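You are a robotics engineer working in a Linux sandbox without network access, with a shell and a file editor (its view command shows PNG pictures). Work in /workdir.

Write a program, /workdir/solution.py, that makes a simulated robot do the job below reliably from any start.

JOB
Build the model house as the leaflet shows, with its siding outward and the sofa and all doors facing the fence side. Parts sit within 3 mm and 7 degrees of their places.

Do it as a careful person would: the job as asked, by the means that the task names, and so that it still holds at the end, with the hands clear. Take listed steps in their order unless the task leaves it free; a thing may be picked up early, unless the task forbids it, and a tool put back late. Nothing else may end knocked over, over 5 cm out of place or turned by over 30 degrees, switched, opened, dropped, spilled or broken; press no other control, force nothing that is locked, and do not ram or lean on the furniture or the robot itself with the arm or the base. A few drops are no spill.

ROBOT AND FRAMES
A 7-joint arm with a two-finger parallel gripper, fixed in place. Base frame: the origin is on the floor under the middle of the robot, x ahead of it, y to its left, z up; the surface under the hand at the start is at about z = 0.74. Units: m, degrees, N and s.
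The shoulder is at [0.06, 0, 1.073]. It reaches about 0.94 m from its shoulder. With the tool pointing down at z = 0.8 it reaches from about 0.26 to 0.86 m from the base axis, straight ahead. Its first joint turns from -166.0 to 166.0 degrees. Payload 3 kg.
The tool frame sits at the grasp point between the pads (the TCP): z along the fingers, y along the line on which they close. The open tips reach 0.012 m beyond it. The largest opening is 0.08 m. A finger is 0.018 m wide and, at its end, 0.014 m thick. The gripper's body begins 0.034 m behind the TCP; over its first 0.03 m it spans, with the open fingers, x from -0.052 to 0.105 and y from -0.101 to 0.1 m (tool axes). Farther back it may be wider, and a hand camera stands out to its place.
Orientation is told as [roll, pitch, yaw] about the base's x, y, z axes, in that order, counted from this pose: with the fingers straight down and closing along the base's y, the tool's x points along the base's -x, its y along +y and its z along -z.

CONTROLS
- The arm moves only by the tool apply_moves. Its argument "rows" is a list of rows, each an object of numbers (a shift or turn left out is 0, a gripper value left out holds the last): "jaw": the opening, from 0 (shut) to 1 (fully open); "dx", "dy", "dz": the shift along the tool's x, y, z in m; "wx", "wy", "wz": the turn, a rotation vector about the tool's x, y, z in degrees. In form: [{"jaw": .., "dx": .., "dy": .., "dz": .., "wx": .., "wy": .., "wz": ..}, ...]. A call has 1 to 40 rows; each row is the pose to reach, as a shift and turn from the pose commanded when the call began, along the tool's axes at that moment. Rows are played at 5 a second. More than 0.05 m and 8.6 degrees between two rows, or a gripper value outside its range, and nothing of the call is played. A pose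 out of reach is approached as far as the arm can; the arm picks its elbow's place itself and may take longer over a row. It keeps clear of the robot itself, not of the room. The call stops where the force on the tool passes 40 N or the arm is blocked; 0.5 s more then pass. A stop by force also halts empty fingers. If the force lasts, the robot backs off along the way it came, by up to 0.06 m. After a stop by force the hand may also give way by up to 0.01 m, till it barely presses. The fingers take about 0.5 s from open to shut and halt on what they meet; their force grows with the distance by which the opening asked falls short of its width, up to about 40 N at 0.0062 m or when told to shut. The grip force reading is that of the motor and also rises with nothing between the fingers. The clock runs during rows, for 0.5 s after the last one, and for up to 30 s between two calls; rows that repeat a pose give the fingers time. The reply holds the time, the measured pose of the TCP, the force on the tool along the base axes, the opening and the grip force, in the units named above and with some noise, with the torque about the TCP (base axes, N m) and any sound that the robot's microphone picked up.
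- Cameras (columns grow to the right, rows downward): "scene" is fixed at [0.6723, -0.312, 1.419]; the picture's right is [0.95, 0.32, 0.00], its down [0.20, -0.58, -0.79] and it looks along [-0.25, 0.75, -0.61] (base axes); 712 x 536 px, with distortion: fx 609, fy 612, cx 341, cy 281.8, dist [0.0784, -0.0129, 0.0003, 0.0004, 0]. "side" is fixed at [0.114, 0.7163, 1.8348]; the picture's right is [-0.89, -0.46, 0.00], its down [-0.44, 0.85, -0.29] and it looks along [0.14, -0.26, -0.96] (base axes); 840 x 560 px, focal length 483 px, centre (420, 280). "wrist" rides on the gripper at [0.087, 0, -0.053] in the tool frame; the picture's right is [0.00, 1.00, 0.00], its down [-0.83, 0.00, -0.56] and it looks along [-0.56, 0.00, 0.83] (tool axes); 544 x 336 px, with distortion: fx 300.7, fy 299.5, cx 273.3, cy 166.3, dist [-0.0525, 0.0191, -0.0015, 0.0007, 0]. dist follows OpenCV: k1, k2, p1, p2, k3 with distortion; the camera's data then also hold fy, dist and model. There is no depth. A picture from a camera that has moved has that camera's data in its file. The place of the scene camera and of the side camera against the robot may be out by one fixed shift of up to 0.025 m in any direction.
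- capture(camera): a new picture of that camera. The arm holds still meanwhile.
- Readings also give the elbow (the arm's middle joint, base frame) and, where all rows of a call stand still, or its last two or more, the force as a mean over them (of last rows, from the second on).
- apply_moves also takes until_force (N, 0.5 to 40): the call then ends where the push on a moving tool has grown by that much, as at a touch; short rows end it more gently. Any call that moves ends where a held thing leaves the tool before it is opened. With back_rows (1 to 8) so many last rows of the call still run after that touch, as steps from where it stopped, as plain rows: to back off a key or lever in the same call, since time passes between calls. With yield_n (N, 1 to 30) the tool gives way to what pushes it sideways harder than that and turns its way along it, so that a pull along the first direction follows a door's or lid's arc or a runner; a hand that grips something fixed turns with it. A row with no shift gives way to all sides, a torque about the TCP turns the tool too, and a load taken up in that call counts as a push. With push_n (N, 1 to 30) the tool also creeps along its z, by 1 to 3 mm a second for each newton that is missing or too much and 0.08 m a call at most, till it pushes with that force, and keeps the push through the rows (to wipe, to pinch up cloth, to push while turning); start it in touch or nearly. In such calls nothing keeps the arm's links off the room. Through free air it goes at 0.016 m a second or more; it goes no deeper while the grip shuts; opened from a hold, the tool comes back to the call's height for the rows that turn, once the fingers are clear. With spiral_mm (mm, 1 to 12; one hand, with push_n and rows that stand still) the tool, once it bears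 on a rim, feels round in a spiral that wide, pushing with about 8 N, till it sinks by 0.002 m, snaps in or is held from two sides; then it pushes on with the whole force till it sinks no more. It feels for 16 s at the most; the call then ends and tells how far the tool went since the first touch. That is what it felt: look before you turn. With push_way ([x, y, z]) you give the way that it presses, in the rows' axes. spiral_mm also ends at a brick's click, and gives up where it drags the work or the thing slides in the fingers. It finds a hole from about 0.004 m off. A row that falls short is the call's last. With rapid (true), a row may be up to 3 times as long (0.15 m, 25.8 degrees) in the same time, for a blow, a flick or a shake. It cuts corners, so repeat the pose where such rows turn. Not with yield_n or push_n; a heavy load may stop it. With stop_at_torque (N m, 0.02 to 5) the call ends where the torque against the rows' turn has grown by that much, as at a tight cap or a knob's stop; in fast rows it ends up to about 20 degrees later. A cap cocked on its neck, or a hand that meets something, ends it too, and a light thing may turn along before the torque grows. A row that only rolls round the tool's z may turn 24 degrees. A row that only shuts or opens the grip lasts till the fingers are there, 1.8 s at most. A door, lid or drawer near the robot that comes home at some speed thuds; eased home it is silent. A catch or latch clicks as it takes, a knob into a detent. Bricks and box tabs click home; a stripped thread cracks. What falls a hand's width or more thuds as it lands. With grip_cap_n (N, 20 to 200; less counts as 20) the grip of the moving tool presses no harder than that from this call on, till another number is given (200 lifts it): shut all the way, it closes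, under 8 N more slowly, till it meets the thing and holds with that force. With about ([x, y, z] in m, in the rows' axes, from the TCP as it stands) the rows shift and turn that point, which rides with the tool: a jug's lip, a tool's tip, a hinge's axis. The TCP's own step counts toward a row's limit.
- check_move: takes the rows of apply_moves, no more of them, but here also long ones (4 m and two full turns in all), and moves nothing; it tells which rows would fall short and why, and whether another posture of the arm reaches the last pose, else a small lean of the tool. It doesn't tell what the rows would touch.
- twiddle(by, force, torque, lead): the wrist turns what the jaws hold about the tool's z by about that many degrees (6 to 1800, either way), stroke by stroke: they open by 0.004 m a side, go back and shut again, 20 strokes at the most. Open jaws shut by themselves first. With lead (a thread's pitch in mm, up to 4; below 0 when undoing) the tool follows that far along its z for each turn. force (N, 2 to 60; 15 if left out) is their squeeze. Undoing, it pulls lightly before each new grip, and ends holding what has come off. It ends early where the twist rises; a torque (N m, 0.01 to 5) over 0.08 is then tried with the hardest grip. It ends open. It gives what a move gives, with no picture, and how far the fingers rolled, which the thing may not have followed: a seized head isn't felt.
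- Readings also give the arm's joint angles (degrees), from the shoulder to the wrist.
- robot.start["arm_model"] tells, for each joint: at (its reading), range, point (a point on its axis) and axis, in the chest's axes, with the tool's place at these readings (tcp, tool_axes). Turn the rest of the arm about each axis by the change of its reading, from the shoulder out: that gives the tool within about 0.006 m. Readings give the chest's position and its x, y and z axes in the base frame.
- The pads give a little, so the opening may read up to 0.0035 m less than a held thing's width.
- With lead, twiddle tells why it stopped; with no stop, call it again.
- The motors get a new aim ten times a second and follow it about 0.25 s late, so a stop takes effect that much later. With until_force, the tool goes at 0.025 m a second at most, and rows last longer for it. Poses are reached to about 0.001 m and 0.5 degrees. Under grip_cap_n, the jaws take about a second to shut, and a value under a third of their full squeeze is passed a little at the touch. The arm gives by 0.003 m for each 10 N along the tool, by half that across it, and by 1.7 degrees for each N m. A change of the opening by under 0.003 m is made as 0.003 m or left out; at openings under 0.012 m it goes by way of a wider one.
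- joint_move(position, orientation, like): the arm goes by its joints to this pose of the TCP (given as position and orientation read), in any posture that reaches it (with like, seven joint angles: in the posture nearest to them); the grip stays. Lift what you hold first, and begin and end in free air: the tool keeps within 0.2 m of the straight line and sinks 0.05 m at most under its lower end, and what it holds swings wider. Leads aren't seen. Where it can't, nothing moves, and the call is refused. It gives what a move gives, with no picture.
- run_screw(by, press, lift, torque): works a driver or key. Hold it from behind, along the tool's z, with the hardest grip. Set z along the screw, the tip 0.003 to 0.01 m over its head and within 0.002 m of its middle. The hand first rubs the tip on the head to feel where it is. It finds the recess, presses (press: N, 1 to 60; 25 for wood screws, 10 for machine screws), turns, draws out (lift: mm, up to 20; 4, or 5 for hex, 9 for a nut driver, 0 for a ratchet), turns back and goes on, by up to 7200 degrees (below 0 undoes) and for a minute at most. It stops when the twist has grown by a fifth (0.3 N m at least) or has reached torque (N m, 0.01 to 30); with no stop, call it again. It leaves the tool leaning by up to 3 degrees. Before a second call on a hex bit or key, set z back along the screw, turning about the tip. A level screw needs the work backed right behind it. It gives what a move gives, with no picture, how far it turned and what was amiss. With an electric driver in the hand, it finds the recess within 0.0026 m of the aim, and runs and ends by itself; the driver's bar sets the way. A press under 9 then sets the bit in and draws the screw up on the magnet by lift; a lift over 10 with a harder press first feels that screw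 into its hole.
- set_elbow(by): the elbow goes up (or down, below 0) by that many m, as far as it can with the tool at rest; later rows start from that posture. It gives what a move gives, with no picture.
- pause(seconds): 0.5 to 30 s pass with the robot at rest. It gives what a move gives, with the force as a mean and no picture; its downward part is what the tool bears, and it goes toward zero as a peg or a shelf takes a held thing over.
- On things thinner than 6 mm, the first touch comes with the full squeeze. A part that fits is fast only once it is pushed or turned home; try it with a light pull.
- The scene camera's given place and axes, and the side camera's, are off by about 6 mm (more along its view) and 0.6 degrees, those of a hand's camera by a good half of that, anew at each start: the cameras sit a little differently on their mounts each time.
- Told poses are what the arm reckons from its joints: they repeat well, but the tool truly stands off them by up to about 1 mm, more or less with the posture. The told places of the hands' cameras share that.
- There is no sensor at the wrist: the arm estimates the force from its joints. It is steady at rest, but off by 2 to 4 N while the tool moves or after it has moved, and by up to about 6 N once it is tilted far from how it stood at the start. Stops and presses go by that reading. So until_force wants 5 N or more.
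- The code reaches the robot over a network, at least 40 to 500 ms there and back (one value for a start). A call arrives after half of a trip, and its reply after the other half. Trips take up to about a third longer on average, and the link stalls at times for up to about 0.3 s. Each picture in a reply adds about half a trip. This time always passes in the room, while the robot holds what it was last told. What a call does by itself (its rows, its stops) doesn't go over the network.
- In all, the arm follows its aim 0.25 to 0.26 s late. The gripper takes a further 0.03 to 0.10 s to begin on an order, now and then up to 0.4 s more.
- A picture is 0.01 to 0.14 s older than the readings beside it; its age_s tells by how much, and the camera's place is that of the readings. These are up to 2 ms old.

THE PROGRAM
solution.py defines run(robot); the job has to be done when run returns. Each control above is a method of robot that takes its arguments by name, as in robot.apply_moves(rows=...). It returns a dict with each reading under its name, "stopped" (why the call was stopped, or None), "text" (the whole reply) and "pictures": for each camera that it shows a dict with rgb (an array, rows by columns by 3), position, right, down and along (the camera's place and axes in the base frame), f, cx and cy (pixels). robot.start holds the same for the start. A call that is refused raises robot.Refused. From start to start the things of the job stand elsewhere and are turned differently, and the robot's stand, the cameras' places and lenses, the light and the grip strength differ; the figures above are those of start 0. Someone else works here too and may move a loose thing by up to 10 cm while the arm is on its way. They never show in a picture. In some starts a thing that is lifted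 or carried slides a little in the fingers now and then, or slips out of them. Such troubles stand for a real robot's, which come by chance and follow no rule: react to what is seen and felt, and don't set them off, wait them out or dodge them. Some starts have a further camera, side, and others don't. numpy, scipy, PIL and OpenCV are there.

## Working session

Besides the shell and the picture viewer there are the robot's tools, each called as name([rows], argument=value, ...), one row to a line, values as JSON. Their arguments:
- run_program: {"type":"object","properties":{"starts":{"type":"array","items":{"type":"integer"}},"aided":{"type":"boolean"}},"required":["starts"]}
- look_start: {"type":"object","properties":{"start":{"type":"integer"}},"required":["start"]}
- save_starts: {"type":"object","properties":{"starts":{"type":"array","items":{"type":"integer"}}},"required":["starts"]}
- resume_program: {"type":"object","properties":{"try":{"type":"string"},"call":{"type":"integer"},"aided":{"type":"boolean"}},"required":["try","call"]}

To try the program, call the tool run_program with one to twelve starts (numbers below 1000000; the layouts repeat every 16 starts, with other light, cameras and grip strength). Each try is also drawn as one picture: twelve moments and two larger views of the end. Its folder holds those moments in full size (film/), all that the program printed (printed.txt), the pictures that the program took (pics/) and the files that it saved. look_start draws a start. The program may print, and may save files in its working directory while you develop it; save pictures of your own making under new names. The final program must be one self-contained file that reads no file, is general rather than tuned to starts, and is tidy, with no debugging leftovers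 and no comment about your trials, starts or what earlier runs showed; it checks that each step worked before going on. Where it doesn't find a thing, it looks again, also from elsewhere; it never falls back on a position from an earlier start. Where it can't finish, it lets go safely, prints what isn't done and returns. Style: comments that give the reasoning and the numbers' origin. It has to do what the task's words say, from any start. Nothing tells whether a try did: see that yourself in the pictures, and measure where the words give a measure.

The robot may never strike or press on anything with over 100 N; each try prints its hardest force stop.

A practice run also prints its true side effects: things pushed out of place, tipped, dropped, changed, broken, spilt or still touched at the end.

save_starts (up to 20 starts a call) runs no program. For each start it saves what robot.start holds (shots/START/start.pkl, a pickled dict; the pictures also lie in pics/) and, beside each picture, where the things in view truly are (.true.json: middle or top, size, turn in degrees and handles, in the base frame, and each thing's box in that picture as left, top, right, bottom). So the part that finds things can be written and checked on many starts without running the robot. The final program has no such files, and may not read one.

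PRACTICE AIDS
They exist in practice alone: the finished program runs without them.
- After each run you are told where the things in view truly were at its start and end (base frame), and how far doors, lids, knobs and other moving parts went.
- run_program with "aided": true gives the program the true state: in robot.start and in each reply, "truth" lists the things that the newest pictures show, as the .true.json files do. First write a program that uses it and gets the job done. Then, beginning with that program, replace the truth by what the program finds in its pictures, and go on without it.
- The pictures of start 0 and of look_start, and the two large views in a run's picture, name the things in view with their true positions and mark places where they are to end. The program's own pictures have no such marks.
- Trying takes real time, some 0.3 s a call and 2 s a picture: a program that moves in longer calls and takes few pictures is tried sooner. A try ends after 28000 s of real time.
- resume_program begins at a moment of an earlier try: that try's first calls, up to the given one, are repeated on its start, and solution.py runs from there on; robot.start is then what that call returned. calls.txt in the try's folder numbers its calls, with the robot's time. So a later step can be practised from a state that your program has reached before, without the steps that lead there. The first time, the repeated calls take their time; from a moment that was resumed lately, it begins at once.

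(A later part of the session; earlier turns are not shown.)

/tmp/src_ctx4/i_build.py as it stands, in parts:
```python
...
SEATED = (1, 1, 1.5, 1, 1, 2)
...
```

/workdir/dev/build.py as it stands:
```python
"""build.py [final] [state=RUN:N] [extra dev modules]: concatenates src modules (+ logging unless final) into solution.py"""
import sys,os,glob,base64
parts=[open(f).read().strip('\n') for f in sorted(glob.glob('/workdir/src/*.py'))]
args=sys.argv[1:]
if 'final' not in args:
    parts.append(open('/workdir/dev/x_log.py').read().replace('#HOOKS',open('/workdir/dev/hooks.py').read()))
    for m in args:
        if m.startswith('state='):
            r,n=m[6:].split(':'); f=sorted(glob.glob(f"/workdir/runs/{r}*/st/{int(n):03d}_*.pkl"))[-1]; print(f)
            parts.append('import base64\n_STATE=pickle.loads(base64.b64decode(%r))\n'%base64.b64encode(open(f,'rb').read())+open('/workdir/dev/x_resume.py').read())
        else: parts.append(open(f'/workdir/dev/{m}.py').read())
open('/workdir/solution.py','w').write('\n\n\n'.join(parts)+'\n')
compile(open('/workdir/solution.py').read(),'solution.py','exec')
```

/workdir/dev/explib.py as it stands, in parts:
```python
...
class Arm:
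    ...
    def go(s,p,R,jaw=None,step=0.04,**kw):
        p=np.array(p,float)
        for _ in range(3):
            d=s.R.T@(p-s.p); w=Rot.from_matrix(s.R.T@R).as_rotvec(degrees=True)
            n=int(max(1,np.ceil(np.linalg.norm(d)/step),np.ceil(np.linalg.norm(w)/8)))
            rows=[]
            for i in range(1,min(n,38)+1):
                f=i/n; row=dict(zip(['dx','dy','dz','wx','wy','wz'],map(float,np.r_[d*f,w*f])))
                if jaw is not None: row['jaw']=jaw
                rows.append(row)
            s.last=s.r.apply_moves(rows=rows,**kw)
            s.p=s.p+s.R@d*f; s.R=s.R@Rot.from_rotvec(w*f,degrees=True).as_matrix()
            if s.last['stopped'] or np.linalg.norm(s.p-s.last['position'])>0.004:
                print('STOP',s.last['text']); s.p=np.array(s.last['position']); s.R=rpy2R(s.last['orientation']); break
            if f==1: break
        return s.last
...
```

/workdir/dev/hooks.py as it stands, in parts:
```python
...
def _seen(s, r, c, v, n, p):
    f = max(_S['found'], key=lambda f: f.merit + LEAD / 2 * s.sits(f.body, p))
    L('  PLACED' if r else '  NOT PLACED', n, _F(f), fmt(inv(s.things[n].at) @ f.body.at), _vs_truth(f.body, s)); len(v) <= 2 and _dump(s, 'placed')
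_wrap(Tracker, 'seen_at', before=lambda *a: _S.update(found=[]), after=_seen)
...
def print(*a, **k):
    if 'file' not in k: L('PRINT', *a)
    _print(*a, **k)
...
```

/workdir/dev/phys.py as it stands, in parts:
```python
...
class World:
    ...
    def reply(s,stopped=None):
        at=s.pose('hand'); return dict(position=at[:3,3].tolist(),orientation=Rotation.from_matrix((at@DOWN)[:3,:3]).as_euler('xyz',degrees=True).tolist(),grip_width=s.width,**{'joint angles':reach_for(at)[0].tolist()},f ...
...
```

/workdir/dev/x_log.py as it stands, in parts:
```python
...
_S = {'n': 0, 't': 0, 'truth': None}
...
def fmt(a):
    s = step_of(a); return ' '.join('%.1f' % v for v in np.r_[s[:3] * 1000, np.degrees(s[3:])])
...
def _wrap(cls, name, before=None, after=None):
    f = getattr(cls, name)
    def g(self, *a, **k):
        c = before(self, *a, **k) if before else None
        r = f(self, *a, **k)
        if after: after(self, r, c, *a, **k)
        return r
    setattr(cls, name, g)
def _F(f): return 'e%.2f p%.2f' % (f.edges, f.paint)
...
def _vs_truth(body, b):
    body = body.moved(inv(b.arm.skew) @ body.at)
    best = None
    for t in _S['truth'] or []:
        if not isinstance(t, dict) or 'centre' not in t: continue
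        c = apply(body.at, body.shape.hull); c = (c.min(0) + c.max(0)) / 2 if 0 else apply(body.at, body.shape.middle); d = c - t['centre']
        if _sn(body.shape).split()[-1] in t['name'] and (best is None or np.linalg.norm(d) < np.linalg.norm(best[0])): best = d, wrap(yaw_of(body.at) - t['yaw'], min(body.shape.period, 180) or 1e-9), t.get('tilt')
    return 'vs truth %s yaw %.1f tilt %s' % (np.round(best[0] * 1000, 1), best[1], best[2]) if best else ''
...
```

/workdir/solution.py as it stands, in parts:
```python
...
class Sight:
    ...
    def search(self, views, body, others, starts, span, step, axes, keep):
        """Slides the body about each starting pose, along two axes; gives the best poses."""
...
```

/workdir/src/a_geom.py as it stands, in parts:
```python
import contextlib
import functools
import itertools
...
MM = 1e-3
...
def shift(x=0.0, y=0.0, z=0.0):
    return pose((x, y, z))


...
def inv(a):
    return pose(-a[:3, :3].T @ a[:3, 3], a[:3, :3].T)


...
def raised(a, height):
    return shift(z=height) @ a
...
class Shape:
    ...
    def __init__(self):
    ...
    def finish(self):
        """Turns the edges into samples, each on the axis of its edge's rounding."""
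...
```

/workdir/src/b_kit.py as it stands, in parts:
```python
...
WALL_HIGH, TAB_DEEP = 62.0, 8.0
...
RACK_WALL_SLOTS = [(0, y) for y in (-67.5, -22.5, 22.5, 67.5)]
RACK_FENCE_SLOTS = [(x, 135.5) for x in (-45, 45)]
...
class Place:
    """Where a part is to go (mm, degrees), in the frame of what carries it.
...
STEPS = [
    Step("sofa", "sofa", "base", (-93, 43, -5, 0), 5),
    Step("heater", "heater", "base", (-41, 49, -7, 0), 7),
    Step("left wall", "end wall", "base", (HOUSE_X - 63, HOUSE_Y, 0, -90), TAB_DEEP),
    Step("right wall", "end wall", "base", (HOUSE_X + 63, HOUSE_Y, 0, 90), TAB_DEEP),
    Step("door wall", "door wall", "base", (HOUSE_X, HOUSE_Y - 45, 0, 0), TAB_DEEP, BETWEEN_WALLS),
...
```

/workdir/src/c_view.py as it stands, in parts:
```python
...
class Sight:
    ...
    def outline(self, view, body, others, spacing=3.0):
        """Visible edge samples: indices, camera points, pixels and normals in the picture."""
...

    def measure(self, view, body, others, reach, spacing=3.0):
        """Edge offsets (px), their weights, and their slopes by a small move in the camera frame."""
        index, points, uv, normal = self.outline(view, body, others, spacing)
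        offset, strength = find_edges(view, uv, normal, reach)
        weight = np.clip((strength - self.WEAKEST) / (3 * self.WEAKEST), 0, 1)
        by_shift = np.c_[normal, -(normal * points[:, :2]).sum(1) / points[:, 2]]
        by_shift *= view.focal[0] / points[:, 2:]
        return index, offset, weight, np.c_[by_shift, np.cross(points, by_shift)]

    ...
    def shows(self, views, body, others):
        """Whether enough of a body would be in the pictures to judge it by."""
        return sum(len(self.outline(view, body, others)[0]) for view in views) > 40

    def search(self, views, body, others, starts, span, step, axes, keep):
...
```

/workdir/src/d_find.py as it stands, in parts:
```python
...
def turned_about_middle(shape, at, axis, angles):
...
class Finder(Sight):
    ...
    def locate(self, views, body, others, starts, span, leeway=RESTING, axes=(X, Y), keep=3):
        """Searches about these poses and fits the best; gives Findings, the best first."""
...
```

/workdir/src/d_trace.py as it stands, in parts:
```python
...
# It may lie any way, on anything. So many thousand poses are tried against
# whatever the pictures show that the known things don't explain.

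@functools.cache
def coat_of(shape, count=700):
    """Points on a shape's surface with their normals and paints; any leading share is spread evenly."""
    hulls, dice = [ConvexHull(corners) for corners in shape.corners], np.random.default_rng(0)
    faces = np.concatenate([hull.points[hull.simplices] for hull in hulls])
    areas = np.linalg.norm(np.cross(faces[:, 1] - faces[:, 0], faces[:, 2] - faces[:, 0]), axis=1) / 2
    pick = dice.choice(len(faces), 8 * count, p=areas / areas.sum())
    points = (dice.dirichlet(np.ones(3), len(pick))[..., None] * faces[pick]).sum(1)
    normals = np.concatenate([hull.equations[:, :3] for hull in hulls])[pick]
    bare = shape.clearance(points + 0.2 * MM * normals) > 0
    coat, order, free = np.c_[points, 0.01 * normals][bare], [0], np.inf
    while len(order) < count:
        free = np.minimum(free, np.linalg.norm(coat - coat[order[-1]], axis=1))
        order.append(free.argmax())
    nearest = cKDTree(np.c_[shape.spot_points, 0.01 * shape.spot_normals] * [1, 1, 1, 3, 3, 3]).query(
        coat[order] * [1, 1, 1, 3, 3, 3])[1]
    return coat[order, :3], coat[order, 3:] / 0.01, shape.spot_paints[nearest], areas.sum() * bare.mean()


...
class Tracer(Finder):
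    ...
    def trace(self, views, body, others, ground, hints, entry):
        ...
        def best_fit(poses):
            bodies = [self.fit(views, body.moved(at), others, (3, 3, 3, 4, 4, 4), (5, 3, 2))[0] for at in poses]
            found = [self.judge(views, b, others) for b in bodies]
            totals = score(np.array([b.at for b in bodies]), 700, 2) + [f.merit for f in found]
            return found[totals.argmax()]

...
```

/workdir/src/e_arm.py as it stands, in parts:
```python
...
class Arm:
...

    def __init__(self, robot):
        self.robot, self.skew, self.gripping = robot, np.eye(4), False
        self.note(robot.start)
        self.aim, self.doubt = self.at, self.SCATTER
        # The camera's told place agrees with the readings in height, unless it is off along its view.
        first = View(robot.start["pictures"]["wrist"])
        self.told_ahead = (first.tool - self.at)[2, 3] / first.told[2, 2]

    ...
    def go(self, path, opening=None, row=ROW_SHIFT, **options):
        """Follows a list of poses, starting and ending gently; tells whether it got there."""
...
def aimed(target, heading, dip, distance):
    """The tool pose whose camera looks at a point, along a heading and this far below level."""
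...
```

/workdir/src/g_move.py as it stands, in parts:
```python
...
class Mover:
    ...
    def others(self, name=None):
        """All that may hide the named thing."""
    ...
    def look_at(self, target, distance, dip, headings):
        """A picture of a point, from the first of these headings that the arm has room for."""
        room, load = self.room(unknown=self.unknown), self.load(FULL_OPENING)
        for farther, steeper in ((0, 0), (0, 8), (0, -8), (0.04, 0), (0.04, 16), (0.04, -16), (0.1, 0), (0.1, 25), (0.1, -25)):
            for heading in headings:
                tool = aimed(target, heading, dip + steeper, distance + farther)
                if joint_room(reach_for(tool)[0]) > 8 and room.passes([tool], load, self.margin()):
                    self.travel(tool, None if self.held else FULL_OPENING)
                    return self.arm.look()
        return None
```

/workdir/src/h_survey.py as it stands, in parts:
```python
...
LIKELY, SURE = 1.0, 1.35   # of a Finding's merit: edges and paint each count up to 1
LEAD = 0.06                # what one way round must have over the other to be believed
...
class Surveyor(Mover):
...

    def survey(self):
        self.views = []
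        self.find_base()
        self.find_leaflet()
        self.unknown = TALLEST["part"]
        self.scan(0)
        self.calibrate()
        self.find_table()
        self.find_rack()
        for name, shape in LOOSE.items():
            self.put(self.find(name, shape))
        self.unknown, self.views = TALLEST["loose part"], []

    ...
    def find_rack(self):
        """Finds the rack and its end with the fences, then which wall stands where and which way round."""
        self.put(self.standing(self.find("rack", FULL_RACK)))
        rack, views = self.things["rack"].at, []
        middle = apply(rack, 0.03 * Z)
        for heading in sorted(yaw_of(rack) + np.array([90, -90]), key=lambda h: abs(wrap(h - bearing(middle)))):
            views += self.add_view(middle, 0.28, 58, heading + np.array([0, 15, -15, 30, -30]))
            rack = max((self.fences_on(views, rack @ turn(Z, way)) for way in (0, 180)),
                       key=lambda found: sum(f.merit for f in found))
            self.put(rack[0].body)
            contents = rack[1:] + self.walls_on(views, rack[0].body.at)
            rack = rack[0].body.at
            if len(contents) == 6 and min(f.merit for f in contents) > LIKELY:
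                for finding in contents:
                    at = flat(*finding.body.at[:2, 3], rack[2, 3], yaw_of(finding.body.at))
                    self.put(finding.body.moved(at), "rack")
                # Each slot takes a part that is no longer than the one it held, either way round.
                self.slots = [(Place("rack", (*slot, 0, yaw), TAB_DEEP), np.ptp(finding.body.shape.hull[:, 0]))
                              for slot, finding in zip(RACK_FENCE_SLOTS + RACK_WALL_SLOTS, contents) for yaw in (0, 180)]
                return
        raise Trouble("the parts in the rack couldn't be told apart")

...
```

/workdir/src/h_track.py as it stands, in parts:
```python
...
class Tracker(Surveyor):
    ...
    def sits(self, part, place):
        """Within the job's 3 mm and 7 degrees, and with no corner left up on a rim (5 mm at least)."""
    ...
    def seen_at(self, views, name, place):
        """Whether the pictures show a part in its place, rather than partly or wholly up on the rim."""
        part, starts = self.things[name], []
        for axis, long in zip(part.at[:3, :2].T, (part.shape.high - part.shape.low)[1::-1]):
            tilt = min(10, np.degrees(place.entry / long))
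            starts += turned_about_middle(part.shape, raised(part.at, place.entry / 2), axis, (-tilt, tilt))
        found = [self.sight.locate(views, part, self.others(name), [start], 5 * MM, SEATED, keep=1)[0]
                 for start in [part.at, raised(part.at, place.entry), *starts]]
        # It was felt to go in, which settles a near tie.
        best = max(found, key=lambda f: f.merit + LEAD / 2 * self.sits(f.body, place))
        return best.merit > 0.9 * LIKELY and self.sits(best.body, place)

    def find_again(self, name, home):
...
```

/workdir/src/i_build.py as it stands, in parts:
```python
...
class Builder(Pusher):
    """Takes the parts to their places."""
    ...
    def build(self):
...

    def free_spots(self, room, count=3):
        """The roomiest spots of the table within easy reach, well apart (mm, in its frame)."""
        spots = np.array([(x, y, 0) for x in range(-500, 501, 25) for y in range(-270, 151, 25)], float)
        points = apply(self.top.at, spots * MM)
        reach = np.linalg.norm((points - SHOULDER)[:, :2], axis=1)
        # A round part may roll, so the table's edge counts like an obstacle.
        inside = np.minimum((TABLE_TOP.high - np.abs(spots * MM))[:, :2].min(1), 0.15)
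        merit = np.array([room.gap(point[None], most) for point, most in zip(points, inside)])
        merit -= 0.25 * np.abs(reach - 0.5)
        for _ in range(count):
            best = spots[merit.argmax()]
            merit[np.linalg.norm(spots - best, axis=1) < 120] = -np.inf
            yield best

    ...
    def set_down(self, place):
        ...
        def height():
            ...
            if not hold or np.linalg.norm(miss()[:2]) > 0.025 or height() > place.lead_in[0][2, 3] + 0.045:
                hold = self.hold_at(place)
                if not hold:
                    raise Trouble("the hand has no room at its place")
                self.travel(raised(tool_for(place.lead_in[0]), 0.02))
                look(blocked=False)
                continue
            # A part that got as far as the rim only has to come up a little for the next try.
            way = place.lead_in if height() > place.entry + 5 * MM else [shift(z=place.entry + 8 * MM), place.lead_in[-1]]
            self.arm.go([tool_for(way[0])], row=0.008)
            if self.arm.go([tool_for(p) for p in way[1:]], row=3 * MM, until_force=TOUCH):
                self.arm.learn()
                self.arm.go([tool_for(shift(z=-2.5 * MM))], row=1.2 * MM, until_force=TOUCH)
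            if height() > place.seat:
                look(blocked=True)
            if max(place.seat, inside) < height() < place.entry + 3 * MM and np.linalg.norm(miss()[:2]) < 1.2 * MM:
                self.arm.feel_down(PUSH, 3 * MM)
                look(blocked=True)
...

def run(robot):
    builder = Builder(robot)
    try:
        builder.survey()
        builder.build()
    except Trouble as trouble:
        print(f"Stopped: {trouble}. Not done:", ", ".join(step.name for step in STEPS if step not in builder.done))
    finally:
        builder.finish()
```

```bash
cd /workdir && cat > dev/lint.py <<'E'
import ast,re,collections
src=open('/workdir/solution.py').read(); tree=ast.parse(src)
for i,l in enumerate(src.split('\n'),1):
    if len(l)>120 or l!=l.rstrip(): print('LONG',i,len(l),l[:80])
loads=collections.Counter(); defs=[]
for n in ast.walk(tree):
    if isinstance(n,ast.Name): (loads.update([n.id]) if isinstance(n.ctx,ast.Load) else defs.append((n.id,n.lineno)))
    elif isinstance(n,ast.Attribute): (loads.update([n.attr]) if isinstance(n.ctx,ast.Load) else defs.append((n.attr,n.lineno)))
    elif isinstance(n,(ast.FunctionDef,ast.ClassDef)): defs.append((n.name,n.lineno))
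    elif isinstance(n,ast.alias): defs.append(((n.asname or n.name).split('.')[0],n.lineno))
print('unused',sorted({(d,l) for d,l in defs if not loads[d] and not d.startswith('__') and d not in('_','run')},key=lambda x:x[1]))
top={n.name for n in tree.body if isinstance(n,(ast.FunctionDef,ast.ClassDef))}
for f in ast.walk(tree):
    if isinstance(f,ast.FunctionDef):
        used={n.id for n in ast.walk(f) if isinstance(n,ast.Name) and isinstance(n.ctx,ast.Load)}
        st={n.id for n in ast.walk(f) if isinstance(n,ast.Name) and isinstance(n.ctx,ast.Store)}|{a.arg for a in f.args.args}
        if st-used-{'_','self'}: print('unused local',f.name,f.lineno,st-used-{'_','self'})
        if st&top: print('shadows',f.name,f.lineno,st&top)
# defaults that no call overrides
calls=collections.defaultdict(list)
for n in ast.walk(tree):
    if isinstance(n,ast.Call): calls[n.func.attr if isinstance(n.func,ast.Attribute) else getattr(n.func,'id','')].append(n)
for c in ast.walk(tree):
    for f in getattr(c,'body',[]) if isinstance(getattr(c,'body',0),list) else []:
        if isinstance(f,ast.FunctionDef) and f.args.defaults:
            names=[a.arg for a in f.args.args if a.arg!='self']; cs=calls[c.name if f.name=='__init__' else f.name]
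            for k in range(len(names)-len(f.args.defaults),len(names)):
                if not any(len(x.args)>k or any(isinstance(a,ast.Starred) for a in x.args) or any(w.arg in(names[k],None) for w in x.keywords) for x in cs): print('default only',f.name,names[k])
for i,l in enumerate(src.split('\n'),1):
    if re.search(r'(#|""").*\b(trial|earlier run|debug|TODO|start \d|we saw|showed)\b',l): print('WORD',i,l)
E
python dev/lint.py; grep -n "self.force\|\.force\b" solution.py
```

```text
LONG 1798 127         for farther, steeper in ((0, 0), (0, 8), (0, -8), (0.04, 0), (0.04, 16),
LONG 1997 121                               for slot, finding in zip(RACK_FENCE_SLOTS + RACK_W
LONG 2588 122             way = place.lead_in if height() > place.entry + 5 * MM else [shift(z
unused [('force', 1285)]
default only coat_of count
default only measure spacing
default only free_spots count
1285:        self.force, self.stopped = np.array(reply["ft_force"]), reply["stopped"]
```

```bash
cd /workdir && PYTHONPATH=. python - <<'E'
from dev.ed import *
sub('src/a_geom.py','import contextlib\n','''"""Builds the model house from its kit, in the order of the leaflet.

Every part has a measured model. The hand camera is calibrated on the base, and the models are
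fitted to its pictures: first to find everything, then before each grasp, in the fingers over the
place, and after letting go. Grasps and ways are chosen so that the whole hand has room, and each
part is felt in with a few newtons. One that was moved, has slipped out or doesn't sit is looked
for anew; if it has fallen, it is pushed or lifted clear, and turned over on the table as needed.
"""

import contextlib
''')
sub('src/g_move.py','''        for farther, steeper in ((0, 0), (0, 8), (0, -8), (0.04, 0), (0.04, 16), (0.04, -16), (0.1, 0), (0.1, 25), (0.1, -25)):
            for heading in headings:
                tool = aimed(target, heading, dip + steeper, distance + farther)
''','''        for farther, give in ((0, 8), (0.04, 16), (0.1, 25)):
            for steeper, heading in itertools.product((0, give, -give), headings):
                tool = aimed(target, heading, dip + steeper, distance + farther)
''')
sub('src/g_move.py','"""A picture of a point, from the first of these headings that the arm has room for."""','''"""A picture of a point, from the first of these headings that the arm has room for; or None.

        Where none has, the camera goes higher, lower and farther off.
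        """''')
sub('src/h_survey.py','''                self.slots = [(Place("rack", (*slot, 0, yaw), TAB_DEEP), np.ptp(finding.body.shape.hull[:, 0]))
                              for slot, finding in zip(RACK_FENCE_SLOTS + RACK_WALL_SLOTS, contents) for yaw in (0, 180)]
''','''                self.slots = [(Place("rack", (*slot, 0, yaw), TAB_DEEP), np.ptp(f.body.shape.hull[:, 0]))
                              for slot, f in zip(RACK_FENCE_SLOTS + RACK_WALL_SLOTS, contents) for yaw in (0, 180)]
''')
sub('src/h_survey.py','''    def survey(self):
        self.views = []
''','''    def __init__(self, robot):
        super().__init__(robot)
        self.views = []   # the pictures of a search that is under way
        self.slots = []   # the rack's Places, each with the longest part that it takes

    def survey(self):
''')
sub('src/i_build.py','''            way = place.lead_in if height() > place.entry + 5 * MM else [shift(z=place.entry + 8 * MM), place.lead_in[-1]]
''','''            at_rim = height() <= place.entry + 5 * MM
            way = [shift(z=place.entry + 8 * MM), place.lead_in[-1]] if at_rim else place.lead_in
''')
sub('src/e_arm.py','''        self.force, self.stopped = np.array(reply["ft_force"]), reply["stopped"]
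''','''        self.stopped = reply["stopped"]
''')
sub('src/c_view.py','def measure(self, view, body, others, reach, spacing=3.0):','def measure(self, view, body, others, reach):')
sub('src/c_view.py','self.outline(view, body, others, spacing)\n        offset','self.outline(view, body, others)\n        offset')
sub('src/d_trace.py','def coat_of(shape, count=700):','def coat_of(shape):')
sub('src/d_trace.py','''# whatever the pictures show that the known things don't explain.
''','''# whatever the pictures show that the known things don't explain.

COAT = 700   # so many points stand for a part's surface

''')
sub('src/d_trace.py','8 * count, p=','8 * COAT, p=')
sub('src/d_trace.py','while len(order) < count:','while len(order) < COAT:')
s=open('src/d_trace.py').read(); open('src/d_trace.py','w').write(s.replace(', 700, 2)',', COAT, 2)'))
sub('src/i_build.py','''    def free_spots(self, room, count=3):
        """The roomiest spots of the table within easy reach, well apart (mm, in its frame)."""''','''    def free_spots(self, room):
        """The three roomiest spots of the table within easy reach, well apart (mm, in its frame)."""''')
sub('src/i_build.py','for _ in range(count):','for _ in range(3):')
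sub('src/h_track.py','''        """Whether the pictures show a part in its place, rather than partly or wholly up on the rim."""
        part, starts = self.things[name], []
''','''        """Whether the pictures show a part in its place, rather than turned round or up on the rim."""
        part = self.things[name]
        starts = [*turned_about_middle(part.shape, part.at, Z, (180, 0)), raised(part.at, place.entry)]
''')
sub('src/h_track.py','''        found = [self.sight.locate(views, part, self.others(name), [start], 5 * MM, SEATED, keep=1)[0]
                 for start in [part.at, raised(part.at, place.entry), *starts]]
        # It was felt to go in, which settles a near tie.
        best = max(found, key=lambda f: f.merit + LEAD / 2 * self.sits(f.body, place))
        return best.merit > 0.9 * LIKELY and self.sits(best.body, place)
''','''        backward, *found = [self.sight.locate(views, part, self.others(name), [start], 5 * MM, SEATED, keep=1)[0]
                            for start in starts]
        # It was felt to go in, and its front was seen before, which settles a near tie.
        best = max(found, key=lambda f: f.merit + LEAD / 2 * self.sits(f.body, place))
        return best.merit > max(0.9 * LIKELY, backward.merit - 2 * LEAD) and self.sits(best.body, place)
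''')
cut('src/i_build.py','def run(robot):',None,'''def run(robot):
    builder = Builder(robot)
    try:
        builder.survey()
        builder.build()
    except (Trouble, robot.Refused) as trouble:
        print(f"Stopped: {trouble}.")
    finally:
        builder.finish()
    missing = [step.name for step in STEPS if step not in builder.done]
    print("Not done: " + ", ".join(missing) if missing else "The house is built.")
''')
sub('dev/hooks.py','''    f = max(_S['found'], key=''','''    back, *rest = _S['found']; f = max(rest, key=''')
sub('dev/hooks.py','''n, _F(f), fmt(inv(s.things[n].at) @ f.body.at), _vs_truth(f.body, s));''','''n, _F(f), 'v%d back%+.2f' % (len(v), back.merit - f.merit), fmt(inv(s.things[n].at) @ f.body.at), _vs_truth(f.body, s));''')
open('dev/hooks.py','a').write("_wrap(Arm, 'note', after=lambda s, r, c, reply: setattr(s, 'force', np.array(reply['ft_force'])))\n")
E
grep -n "force" dev/x_log.py dev/phys.py dev/replay.py | head; python dev/build.py final && python dev/lint.py; cat dev/x_log.py
```

```text
dev/x_log.py:24:                    L('  call', k, extra if k != 'joint_move' else '', 'stopped:', rep['stopped'], snd, 'F', rep.get('ft_force'), 'w', rep.get('grip_width'), 'j', rep.get('joint angles'), txt[:200] if 'short' in txt else '')
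dev/x_log.py:25:                with open('calls.log', 'a') as fh: print(_S['n'], k, extra, len(kw.get('rows', [])), rep['position'], rep['orientation'], rep['ft_force'], rep['grip_width'], rep['gripper_force'], rep['joint angles'], rep['stopped'], file=fh)
dev/phys.py:61:        at=s.pose('hand'); return dict(position=at[:3,3].tolist(),orientation=Rotation.from_matrix((at@DOWN)[:3,:3]).as_euler('xyz',degrees=True).tolist(),grip_width=s.width,**{'joint angles':reach_for(at)[0].tolist()},ft_force=(-s.F).tolist(),stopped=stopped)
dev/phys.py:62:    def apply_moves(s,rows,until_force=None,grip_cap_n=None,push_n=None,**o):
dev/phys.py:64:        if push_n: rows=[dict(zip(('dx','dy','dz','wx','wy','wz'),np.r_[0.005*np.array(o['push_way']),0,0,0]))]; until_force=push_n
dev/phys.py:68:            T=max(0.2,dist/0.025) if until_force else 0.9 if len(rows)==1 and dist<1e-4 else 0.2
dev/phys.py:69:            if not s.run(s.cmd,to,T,F0+until_force if until_force else 40):
dev/phys.py:70:                if not until_force: s.notes.append('FORCE STOP'); s.cmd=s.pose('hand')
dev/phys.py:71:                s.run(s.cmd,s.cmd,0.3,999); return s.reply('force')
unused []
# ---- development logging
import pickle, time, traceback, os
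_LOG = []
_S = {'n': 0, 't': 0, 'truth': None}
def L(*a):
    with open('log.txt', 'a') as f: print('[%d %.0fs cpu%.0f]' % (_S['n'], _S['t'], time.process_time()), *a, file=f)
def fmt(a):
    s = step_of(a); return ' '.join('%.1f' % v for v in np.r_[s[:3] * 1000, np.degrees(s[3:])])
class _R:
    def __init__(s, r): s.r = r; s.start = r.start; s.Refused = r.Refused
    def __getattr__(s, k):
        f = getattr(s.r, k)
        def g(**kw):
            _S['n'] += 1
            try: rep = f(**kw)
            except s.r.Refused as e: L('REFUSED', k, e); raise
            if rep.get('t'): _S['t'] = rep['t']
            if k == 'capture':
                _S['truth'] = rep.get('truth'); _S['pic'] = _S['n']
            else:
                extra = {a: b for a, b in kw.items() if a != 'rows'}
                txt = rep['text']; snd = [l for l in txt.split('\n') if 'sound' in l.lower() or 'heard' in l.lower()]
                if k != 'apply_moves' or (rep['stopped'] and 'as much as was asked' not in rep['stopped']) or snd or 'short' in txt:
                    L('  call', k, extra if k != 'joint_move' else '', 'stopped:', rep['stopped'], snd, 'F', rep.get('ft_force'), 'w', rep.get('grip_width'), 'j', rep.get('joint angles'), txt[:200] if 'short' in txt else '')
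                with open('calls.log', 'a') as fh: print(_S['n'], k, extra, len(kw.get('rows', [])), rep['position'], rep['orientation'], rep['ft_force'], rep['grip_width'], rep['gripper_force'], rep['joint angles'], rep['stopped'], file=fh)
            return rep
        return g
def _wrap(cls, name, before=None, after=None):
    f = getattr(cls, name)
    def g(self, *a, **k):
        c = before(self, *a, **k) if before else None
        r = f(self, *a, **k)
        if after: after(self, r, c, *a, **k)
        return r
    setattr(cls, name, g)
def _F(f): return 'e%.2f p%.2f' % (f.edges, f.paint)
_SHAPES = {**KINDS, 'base': BASE, 'rack': RACK, 'full rack': FULL_RACK, 'leaflet': LEAFLET, 'surroundings': SURROUNDINGS}
def _sn(sh): return [k for k, v in _SHAPES.items() if v is sh][0]
def _dump(b, tag, **more):
    enc = lambda x: x and (x.name, _sn(x.shape), x.at, x.held)
    os.makedirs('st', exist_ok=True)
    pickle.dump(dict(things=[enc(x) for x in b.things.values()], carriers=dict(b.carriers), held=enc(b.held), mount=b.sight.mount, white=b.sight.table_tint,
        table=b.table, built=dict(b.used), done=[x.name for x in b.done], lost=[enc(x) for x in b.lost.values()], slots=[l for _, l in getattr(b, 'slots', [])], **more, width=b.arm.width, skew=b.arm.skew, aim=b.arm.aim, at=b.arm.at, truth=_S['truth'], pic=_S.get('pic'),
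        top=b.top.at if b.top else None, ahead=b.arm.told_ahead), open('st/%03d_%s.pkl' % (_S['n'], tag), 'wb'))
def _vs_truth(body, b):
    body = body.moved(inv(b.arm.skew) @ body.at)
    best = None
    for t in _S['truth'] or []:
        if not isinstance(t, dict) or 'centre' not in t: continue
        c = apply(body.at, body.shape.hull); c = (c.min(0) + c.max(0)) / 2 if 0 else apply(body.at, body.shape.middle); d = c - t['centre']
        if _sn(body.shape).split()[-1] in t['name'] and (best is None or np.linalg.norm(d) < np.linalg.norm(best[0])): best = d, wrap(yaw_of(body.at) - t['yaw'], min(body.shape.period, 180) or 1e-9), t.get('tilt')
    return 'vs truth %s yaw %.1f tilt %s' % (np.round(best[0] * 1000, 1), best[1], best[2]) if best else ''
#HOOKS
_run = run
def run(robot):
    try: _run(_R(robot))
    except Exception: L(traceback.format_exc()); print(traceback.format_exc()[-600:])
    L('END')
```

```bash
cd /workdir && python dev/build.py final && cp solution.py bak/final_033.py && python dev/build.py x_drop
```

```text
(no output)
```

run_program(starts=[230,231,232,233], aided=true)

```text
start 230: the program ran to its end; ended at 1745 s after 688 calls; force stops 0; side effects: none; picture: runs/033_start230/film.png
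truly, at the start (base frame, m): garden base middle [0.56, 0.282, 0.75], turned 89.0 degrees; end wall middle [0.43, 0.623, 0.789], turned -90.0 degrees; end wall middle [0.475, 0.623, 0.789], turned -90.0 degrees; window wall middle [0.52, 0.623, 0.785], turned -90.0 degrees; door wall middle [0.385, 0.623, 0.785], turned -90.0 degrees; fence panel middle [0.588, 0.669, 0.768], turned -90.0 degrees; fence panel middle [0.588, 0.579, 0.768], turned -90.0 degrees; model sofa middle [0.33, 0.476, 0.753], turned -145.0 degrees; model water heater middle [0.377, 0.317, 0.763], turned 32.0 degrees; attic floor middle [0.612, 0.014, 0.753], turned -79.0 degrees; house roof middle [0.453, 0.022, 0.768], turned -3.0 degrees; chimney middle [0.341, 0.124, 0.761], turned -30.0 degrees; model garage middle [0.575, -0.203, 0.762], turned -51.0 degrees; garage roof middle [0.398, -0.199, 0.748], turned -172.0 degrees; model pool middle [0.351, 0.236, 0.75], turned 12.0 degrees; model doghouse middle [0.735, -0.177, 0.755], turned 125.0 degrees
truly, at the end (base frame, m): garden base middle [0.56, 0.282, 0.75], turned 89.0 degrees; end wall middle [0.523, 0.144, 0.791], turned -2.0 degrees; end wall middle [0.526, 0.271, 0.791], turned 179.0 degrees; window wall middle [0.479, 0.209, 0.787], turned -91.0 degrees; door wall middle [0.569, 0.206, 0.787], turned 88.0 degrees; fence panel middle [0.646, 0.158, 0.77], turned -91.0 degrees; fence panel middle [0.648, 0.252, 0.77], turned 89.0 degrees; model sofa middle [0.515, 0.19, 0.768], turned 89.0 degrees; model water heater middle [0.51, 0.242, 0.776], turned 20.0 degrees; attic floor middle [0.525, 0.208, 0.835], turned -91.0 degrees; house roof middle [0.525, 0.208, 0.858], turned 89.0 degrees; chimney middle [0.526, 0.26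, 0.877], turned -91.0 degrees; model garage middle [0.516, 0.323, 0.777], turned 89.0 degrees; garage roof middle [0.516, 0.323, 0.8], turned -92.0 degrees; model pool middle [0.511, 0.407, 0.765], turned -89.0 degrees; model doghouse middle [0.69, 0.204, 0.751], turned 85.0 degrees
sofa: it slipped out of the fingers
right wall: it slipped out of the fingers
door wall: it doesn't go in
garage: it slipped out of the fingers
garage: it slipped out of the fingers
doghouse: it slipped out of the fingers
doghouse: it slipped out of the fingers
doghouse: there is no way to take it to its place
doghouse: there is no way to take it to its place
doghouse: there is no way to take it to its place
doghouse: there is no way to take it to its place
doghouse: there is no way to take it to its place
doghouse: there is no way to take it to its place
Not done: doghouse

start 231: the program ran to its end; ended at 2450 s after 1028 calls; force stops 2, the hardest at 55 N; side effects: none; picture: runs/033_start231/film.png
truly, at the start (base frame, m): garden base middle [0.356, 0.479, 0.75], turned -44.0 degrees; end wall middle [0.0, 0.629, 0.789], turned -54.0 degrees; end wall middle [0.037, 0.656, 0.789], turned -54.0 degrees; window wall middle [0.074, 0.682, 0.785], turned -54.0 degrees; door wall middle [-0.036, 0.603, 0.785], turned -54.0 degrees; fence panel middle [0.103, 0.758, 0.768], turned -54.0 degrees; fence panel middle [0.155, 0.685, 0.768], turned -54.0 degrees; model sofa middle [0.294, 0.308, 0.753], turned 1.0 degrees; model water heater middle [0.162, 0.472, 0.763], turned -65.0 degrees; attic floor middle [0.625, 0.32, 0.753], turned 136.0 degrees; house roof middle [0.465, 0.205, 0.768], turned -126.0 degrees; chimney middle [0.533, 0.061, 0.761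], turned -82.0 degrees; model garage middle [0.601, 0.171, 0.762], turned -135.0 degrees; garage roof middle [0.644, 0.067, 0.748], turned -73.0 degrees; model pool middle [0.164, 0.331, 0.75], turned 121.0 degrees; model doghouse middle [0.736, 0.247, 0.755], turned 15.0 degrees
truly, at the end (base frame, m): garden base middle [0.356, 0.479, 0.75], turned -44.0 degrees; end wall middle [0.28, 0.6, 0.791], turned -134.0 degrees; end wall middle [0.372, 0.513, 0.791], turned 46.0 degrees; window wall middle [0.357, 0.59, 0.787], turned 136.0 degrees; door wall middle [0.295, 0.524, 0.787], turned -44.0 degrees; fence panel middle [0.275, 0.435, 0.77], turned -44.0 degrees; fence panel middle [0.207, 0.5, 0.77], turned -43.0 degrees; model sofa middle [0.318, 0.574, 0.768], turned -43.0 degrees; model water heater middle [0.359, 0.544, 0.776], turned -99.0 degrees; attic floor middle [0.327, 0.556, 0.835], turned 136.0 degrees; house roof middle [0.327, 0.556, 0.858], turned -44.0 degrees; chimney middle [0.365, 0.519, 0.878], turned -44.0 degrees; model garage middle [0.416, 0.484, 0.777], turned -43.0 degrees; garage roof middle [0.417, 0.484, 0.8], turned 137.0 degrees; model pool middle [0.482, 0.431, 0.765], turned 145.0 degrees; model doghouse middle [0.414, 0.361, 0.77], turned -44.0 degrees
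sofa: it slipped out of the fingers
left wall: it slipped out of the fingers
door wall: it slipped out of the fingers
door wall: it doesn't go in
window wall: it slipped out of the fingers
attic floor: it slipped out of the fingers
pool: it slipped out of the fingers
doghouse: it slipped out of the fingers
doghouse: it slipped out of the fingers
chimney: it isn't where it was
The house is built.

start 232: the program ran to its end; ended at 2756 s after 1053 calls; force stops 0; side effects: none; picture: runs/033_start232/film.png
truly, at the start (base frame, m): garden base middle [0.292, 0.506, 0.75], turned -45.0 degrees; end wall middle [0.006, 0.606, 0.789], turned -44.0 degrees; end wall middle [0.037, 0.639, 0.789], turned -44.0 degrees; window wall middle [0.068, 0.671, 0.785], turned -44.0 degrees; door wall middle [-0.025, 0.574, 0.785], turned -44.0 degrees; fence panel middle [0.082, 0.752, 0.768], turned -44.0 degrees; fence panel middle [0.147, 0.69, 0.768], turned -44.0 degrees; model sofa middle [-0.071, 0.526, 0.753], turned -111.0 degrees; model water heater middle [0.12, 0.399, 0.763], turned -135.0 degrees; attic floor middle [0.509, 0.352, 0.753], turned -40.0 degrees; house roof middle [0.431, 0.219, 0.768], turned -45.0 degrees; chimney middle [0.293, 0.166, 0.761], turned -56.0 degrees; model garage middle [0.673, 0.279, 0.762], turned 134.0 degrees; garage roof middle [0.626, 0.154, 0.748], turned 64.0 degrees; model pool middle [0.259, 0.275, 0.75], turned -70.0 degrees; model doghouse middle [0.772, 0.309, 0.755], turned -23.0 degrees
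truly, at the end (base frame, m): garden base middle [0.291, 0.505, 0.75], turned -45.0 degrees; end wall middle [0.218, 0.628, 0.791], turned -135.0 degrees; end wall middle [0.307, 0.538, 0.791], turned 44.0 degrees; window wall middle [0.295, 0.614, 0.787], turned 135.0 degrees; door wall middle [0.231, 0.551, 0.787], turned -45.0 degrees; fence panel middle [0.208, 0.463, 0.77], turned -46.0 degrees; fence panel middle [0.142, 0.53, 0.77], turned -45.0 degrees; model sofa middle [0.256, 0.602, 0.768], turned -45.0 degrees; model water heater middle [0.296, 0.569, 0.776], turned -95.0 degrees; attic floor middle [0.263, 0.583, 0.835], turned -45.0 degrees; house roof middle [0.263, 0.582, 0.858], turned -45.0 degrees; chimney middle [0.3, 0.545, 0.877], turned 45.0 degrees; model garage middle [0.351, 0.509, 0.777], turned -45.0 degrees; garage roof middle [0.35, 0.509, 0.8], turned 135.0 degrees; model pool middle [0.415, 0.453, 0.765], turned 0.0 degrees; model doghouse middle [0.346, 0.385, 0.77], turned -45.0 degrees
sofa: it slipped out of the fingers
sofa: it slipped out of the fingers
heater: it slipped out of the fingers
left wall: it slipped out of the fingers
right wall: it slipped out of the fingers
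heater: it slipped out of the fingers
heater: it slipped out of the fingers
door wall: it slipped out of the fingers
garage: it slipped out of the fingers
attic floor: it slipped out of the fingers
garage roof: it isn't where it was
garage roof: it slipped out of the fingers
house roof: it slipped out of the fingers
doghouse: it slipped out of the fingers
chimney: it slipped out of the fingers
The house is built.

start 233: the program ran to its end; ended at 2573 s after 1006 calls; force stops 0; side effects: none; picture: runs/033_start233/film.png
truly, at the start (base frame, m): garden base middle [0.5, 0.178, 0.75], turned 94.0 degrees; end wall middle [0.481, 0.501, 0.789], turned -82.0 degrees; end wall middle [0.526, 0.508, 0.789], turned -82.0 degrees; window wall middle [0.57, 0.515, 0.785], turned -82.0 degrees; door wall middle [0.437, 0.495, 0.785], turned -82.0 degrees; fence panel middle [0.631, 0.569, 0.768], turned -82.0 degrees; fence panel middle [0.644, 0.48, 0.768], turned -82.0 degrees; model sofa middle [0.274, 0.476, 0.753], turned 40.0 degrees; model water heater middle [0.297, 0.004, 0.763], turned 137.0 degrees; attic floor middle [0.558, -0.084, 0.753], turned -91.0 degrees; house roof middle [0.412, -0.089, 0.768], turned -85.0 degrees; chimney middle [0.308, -0.1, 0.761], turned 132.0 degrees; model garage middle [0.539, -0.308, 0.762], turned 116.0 degrees; garage roof middle [0.387, -0.264, 0.748], turned -63.0 degrees; model pool middle [0.309, 0.15, 0.75], turned -14.0 degrees; model doghouse middle [0.602, -0.188, 0.755], turned -113.0 degrees
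truly, at the end (base frame, m): garden base middle [0.499, 0.177, 0.75], turned 94.0 degrees; end wall middle [0.474, 0.037, 0.791], turned 4.0 degrees; end wall middle [0.465, 0.163, 0.791], turned -176.0 degrees; window wall middle [0.425, 0.097, 0.787], turned -86.0 degrees; door wall middle [0.514, 0.103, 0.787], turned 94.0 degrees; fence panel middle [0.589, 0.155, 0.77], turned 94.0 degrees; fence panel middle [0.595, 0.062, 0.77], turned -86.0 degrees; model sofa middle [0.463, 0.081, 0.768], turned 95.0 degrees; model water heater middle [0.454, 0.133, 0.776], turned -81.0 degrees; attic floor middle [0.469, 0.1, 0.835], turned -86.0 degrees; house roof middle [0.469, 0.1, 0.858], turned 94.0 degrees; chimney middle [0.465, 0.152, 0.877], turned -175.0 degrees; model garage middle [0.452, 0.213, 0.777], turned 94.0 degrees; garage roof middle [0.453, 0.214, 0.8], turned 94.0 degrees; model pool middle [0.439, 0.298, 0.765], turned -63.0 degrees; model doghouse middle [0.536, 0.304, 0.77], turned 94.0 degrees
heater: it slipped out of the fingers
left wall: it doesn't seem to sit right
door wall: it slipped out of the fingers
window wall: it slipped out of the fingers
window wall: it doesn't seem to sit right
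garage: it slipped out of the fingers
attic floor: it slipped out of the fingers
garage roof: it slipped out of the fingers
house roof: it slipped out of the fingers
pool: it isn't where it was
pool: it slipped out of the fingers
right fence: it slipped out of the fingers
left fence: it slipped out of the fingers
left fence: it slipped out of the fingers
The house is built.
```

```bash
cd /workdir && python dev/build.py final && ls runs/033_start230/pics | wc -l; grep -E "TAKE|PRINT|trace|PUSH|MAKE|TEST DROP|GAVE|  TO" runs/033_start230/log.txt | cut -c1-190 | tail -42; echo; grep -E "stopped: .*(force|blocked)" runs/033_start231/log.txt | cut -c1-330
```

```text
464
[407 944s cpu171] TAKE house roof c1.2 w12 a224 at [-8.  0. 54.] lean -0 j7 6 up [0. 0. 1.]
[426 983s cpu175] TAKE pool c2.4 w50 a72 at [ 0.  0. 20.] lean -0 j7 -3 up [0. 0. 1.]
[446 1025s cpu177] TAKE doghouse c1.1 w28 a256 at [ 0.  0. 19.] lean -0 j7 -141 up [0. 0. 1.]
[457 1048s cpu178] PRINT doghouse: it slipped out of the fingers
[466 1067s cpu187]   trace doghouse e0.79 p0.64 [ 0.739 -0.161  0.754] up [-0.   -0.01  1.  ] vs truth [ 0.9 -0.8 -0.9] yaw 0.4 tilt 0
[475 1094s cpu195]   trace doghouse e0.81 p0.69 [ 0.739 -0.161  0.754] up [-0. -0.  1.] vs truth [ 0.7 -0.6 -0.7] yaw 0.0 tilt 0
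[475 1094s cpu195] TAKE doghouse c1.1 w28 a256 at [ 0.  0. 19.] lean 0 j7 -151 up [-0. -0.  1.]
[485 1123s cpu196] TEST DROP doghouse share 0.54 [0.649 0.226 0.889]
[485 1123s cpu196] PRINT doghouse: it slipped out of the fingers
[493 1140s cpu206]   trace doghouse e0.81 p0.56 [0.692 0.203 0.751] up [ 1.   -0.06  0.  ] vs truth [ 1.  -0.8 -0.3] yaw 89.9 tilt 90
[502 1169s cpu215]   trace doghouse e0.76 p0.70 [0.692 0.203 0.751] up [-1.    0.02 -0.01] vs truth [ 0.8 -0.8 -0.5] yaw -70.5 tilt 90
[502 1169s cpu218] MAKE ROOM doghouse
[502 1169s cpu226] PRINT doghouse: there is no way to take it to its place
[511 1209s cpu236]   trace doghouse e0.82 p0.66 [0.692 0.203 0.75 ] up [ 1.   -0.04 -0.  ] vs truth [ 0.9 -1.  -1. ] yaw -86.8 tilt 90
[520 1238s cpu245]   trace doghouse e0.77 p0.71 [0.692 0.203 0.751] up [-1.    0.02 -0.  ] vs truth [ 1.1 -1.  -0.4] yaw -81.9 tilt 90
[529 1266s cpu255] MAKE ROOM doghouse
[529 1266s cpu260] PRINT doghouse: there is no way to take it to its place
[539 1301s cpu269]   trace doghouse e0.82 p0.67 [0.692 0.203 0.751] up [ 1.   -0.04  0.01] vs truth [ 0.8 -0.9 -0.2] yaw 74.8 tilt 90
[548 1330s cpu278]   trace doghouse e0.78 p0.70 [0.692 0.203 0.751] up [-1.    0.03  0.01] vs truth [ 0.9 -0.9 -0.2] yaw 72.9 tilt 90
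[548 1330s cpu282] MAKE ROOM doghouse
[548 1330s cpu287] PRINT doghouse: there is no way to take it to its place
[557 1367s cpu297]   trace doghouse e0.81 p0.65 [0.692 0.203 0.751] up [ 1.   -0.04  0.01] vs truth [ 0.8 -0.7 -0.1] yaw 83.0 tilt 90
[566 1397s cpu307]   trace doghouse e0.78 p0.70 [0.692 0.203 0.751] up [-1.    0.03  0.  ] vs truth [ 1.  -0.9 -0.4] yaw 81.4 tilt 90
[566 1397s cpu310] MAKE ROOM doghouse
[566 1397s cpu315] PRINT doghouse: there is no way to take it to its place
[575 1434s cpu325]   trace doghouse e0.81 p0.62 [0.692 0.203 0.751] up [ 1.   -0.03  0.01] vs truth [ 0.3 -1.2 -0.2] yaw 81.0 tilt 90
[584 1464s cpu334]   trace doghouse e0.79 p0.69 [0.692 0.203 0.751] up [-1.    0.03 -0.01] vs truth [ 1.  -1.  -0.3] yaw -78.3 tilt 90
[584 1464s cpu338] MAKE ROOM doghouse
[584 1464s cpu343] PRINT doghouse: there is no way to take it to its place
[593 1500s cpu352]   trace doghouse e0.81 p0.64 [0.692 0.203 0.751] up [ 1.   -0.04  0.01] vs truth [ 0.9 -0.9 -0.2] yaw 82.6 tilt 90
[602 1529s cpu362]   trace doghouse e0.77 p0.69 [0.692 0.203 0.751] up [-1.    0.02  0.  ] vs truth [ 0.8 -0.9 -0.4] yaw 80.7 tilt 90
[602 1529s cpu365] MAKE ROOM doghouse
[602 1529s cpu370] PRINT doghouse: there is no way to take it to its place
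[602 1529s cpu370] GAVE UP doghouse the doghouse couldn't be built in
[602 1529s cpu371] TAKE chimney c2.4 w17 a62 at [ 0.  0. 48.] lean 10 j7 -18 up [0. 0. 1.]
[611 1564s cpu371]   TO house roof [52.  0.] up [0. 0. 1.] lean 10
[621 1584s cpu383] TAKE fence 2 c0.3 w4 a256 at [ 0.  0. 23.] lean -0 j7 -46 up [-0. -0.  1.]
[630 1612s cpu383]   TO rack [  0. -68.] up [0. 0. 1.] lean -0
[640 1630s cpu390] TAKE fence 2 c7.7 w76 a30 at [ 0.  7. 30.] lean 0 j7 60 up [-0. -0.  1.]
[660 1676s cpu397] TAKE fence 1 c7.8 w4 a105 at [38.  0. 28.] lean -20 j7 -62 up [-0. -0.  1.]
[669 1698s cpu398]   TO base [-122.  -88.] up [0. 0. 1.] lean -20
[688 1745s cpu411] PRINT Not done: doghouse

[73 168s cpu49]   call apply_moves {} stopped: stopped in row 1: the force on the tool passed its limit at 40 N (the readings are from after the stop); the commanded pose is now the measured one [] F [-0.9, 0.3, 0.8] w 0.05 j [56.4, 40.9, 9.5, 107.3, -11.8, 32.5, 27.3] 
[313 679s cpu127]   call apply_moves {} stopped: stopped in row 4: the force on the tool passed its limit at 55 N (the readings are from after the stop); the commanded pose is now the measured one [] F [-1.1, -1.6, -2.2] w 0.006 j [-16.2, 21.3, 19.4, 133.9, 62.7, 43.7, -142.8] 
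```

```bash
cd /workdir && grep -h "PLACED" runs/033_*/log.txt | python -c "
import sys,re,collections
D=collections.defaultdict(list)
for l in sys.stdin:
    m=re.search(r'(NOT )?PLACED (.*?) e[\d.]+ p[\d.]+ v(\d) back([+-][\d.]+)',l)
    D[re.sub(r' \d','',m[2]),m[3]].append(float(m[4]))
for k in sorted(D): print(k,len(D[k]),'max %.2f median %.2f'%(max(D[k]),sorted(D[k])[len(D[k])//2]))
"; grep -h "NOT PLACED" runs/033_*/log.txt | cut -c1-170
```

```text
('attic floor', '2') 4 max 0.01 median 0.00
('attic floor', '4') 5 max 0.01 median -0.00
('chimney', '2') 4 max 0.04 median 0.01
('chimney', '4') 7 max 0.01 median -0.02
('doghouse', '2') 3 max -0.10 median -0.10
('doghouse', '4') 8 max -0.08 median -0.10
('fence', '2') 14 max 0.11 median 0.03
('fence', '4') 9 max 0.03 median -0.05
('garage', '2') 4 max -0.12 median -0.12
('garage', '4') 7 max -0.08 median -0.13
('garage roof', '2') 5 max 0.01 median -0.01
('garage roof', '4') 16 max 0.01 median -0.01
('heater', '2') 7 max 0.02 median -0.01
('heater', '4') 17 max 0.03 median -0.00
('house roof', '2') 4 max -0.05 median -0.06
('house roof', '4') 14 max -0.06 median -0.08
('pool', '2') 4 max 0.01 median -0.00
('pool', '4') 12 max -0.00 median 0.00
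('sofa', '2') 4 max -0.18 median -0.28
('sofa', '4') 20 max -0.17 median -0.31
('wall', '2') 27 max 0.02 median -0.50
('wall', '4') 43 max -0.33 median -0.54
[350 753s cpu133]   NOT PLACED heater e0.32 p0.33 v4 back-0.04 -4.6 5.5 1.7 -0.8 11.5 0.3 vs truth [-14.9 -11.1   8.1] yaw 0.0 tilt 90
[350 887s cpu176]   NOT PLACED heater e0.35 p0.45 v4 back-0.00 0.7 2.7 1.0 -1.4 -2.0 0.0 vs truth [-14.3  -3.4   8.5] yaw 0.0 tilt 90
[751 1980s cpu430]   NOT PLACED garage roof e0.04 p0.12 v2 back-0.01 -0.1 4.1 -8.3 -5.1 -0.1 0.1 vs truth [ -7.7 -35.5  18.9] yaw -43.9 tilt 0
[179 443s cpu87]   NOT PLACED wall 2 e0.82 p0.68 v2 back-0.67 -6.0 -0.1 5.3 0.0 5.7 0.0 vs truth [-0.5  0.2 -0.7] yaw -0.3 tilt 6
[416 1028s cpu179]   NOT PLACED wall 4 e0.82 p0.27 v2 back-0.35 4.5 -0.4 0.7 -0.4 0.4 -0.5 vs truth [-0.2 -5.   0. ] yaw -0.5 tilt 0
```

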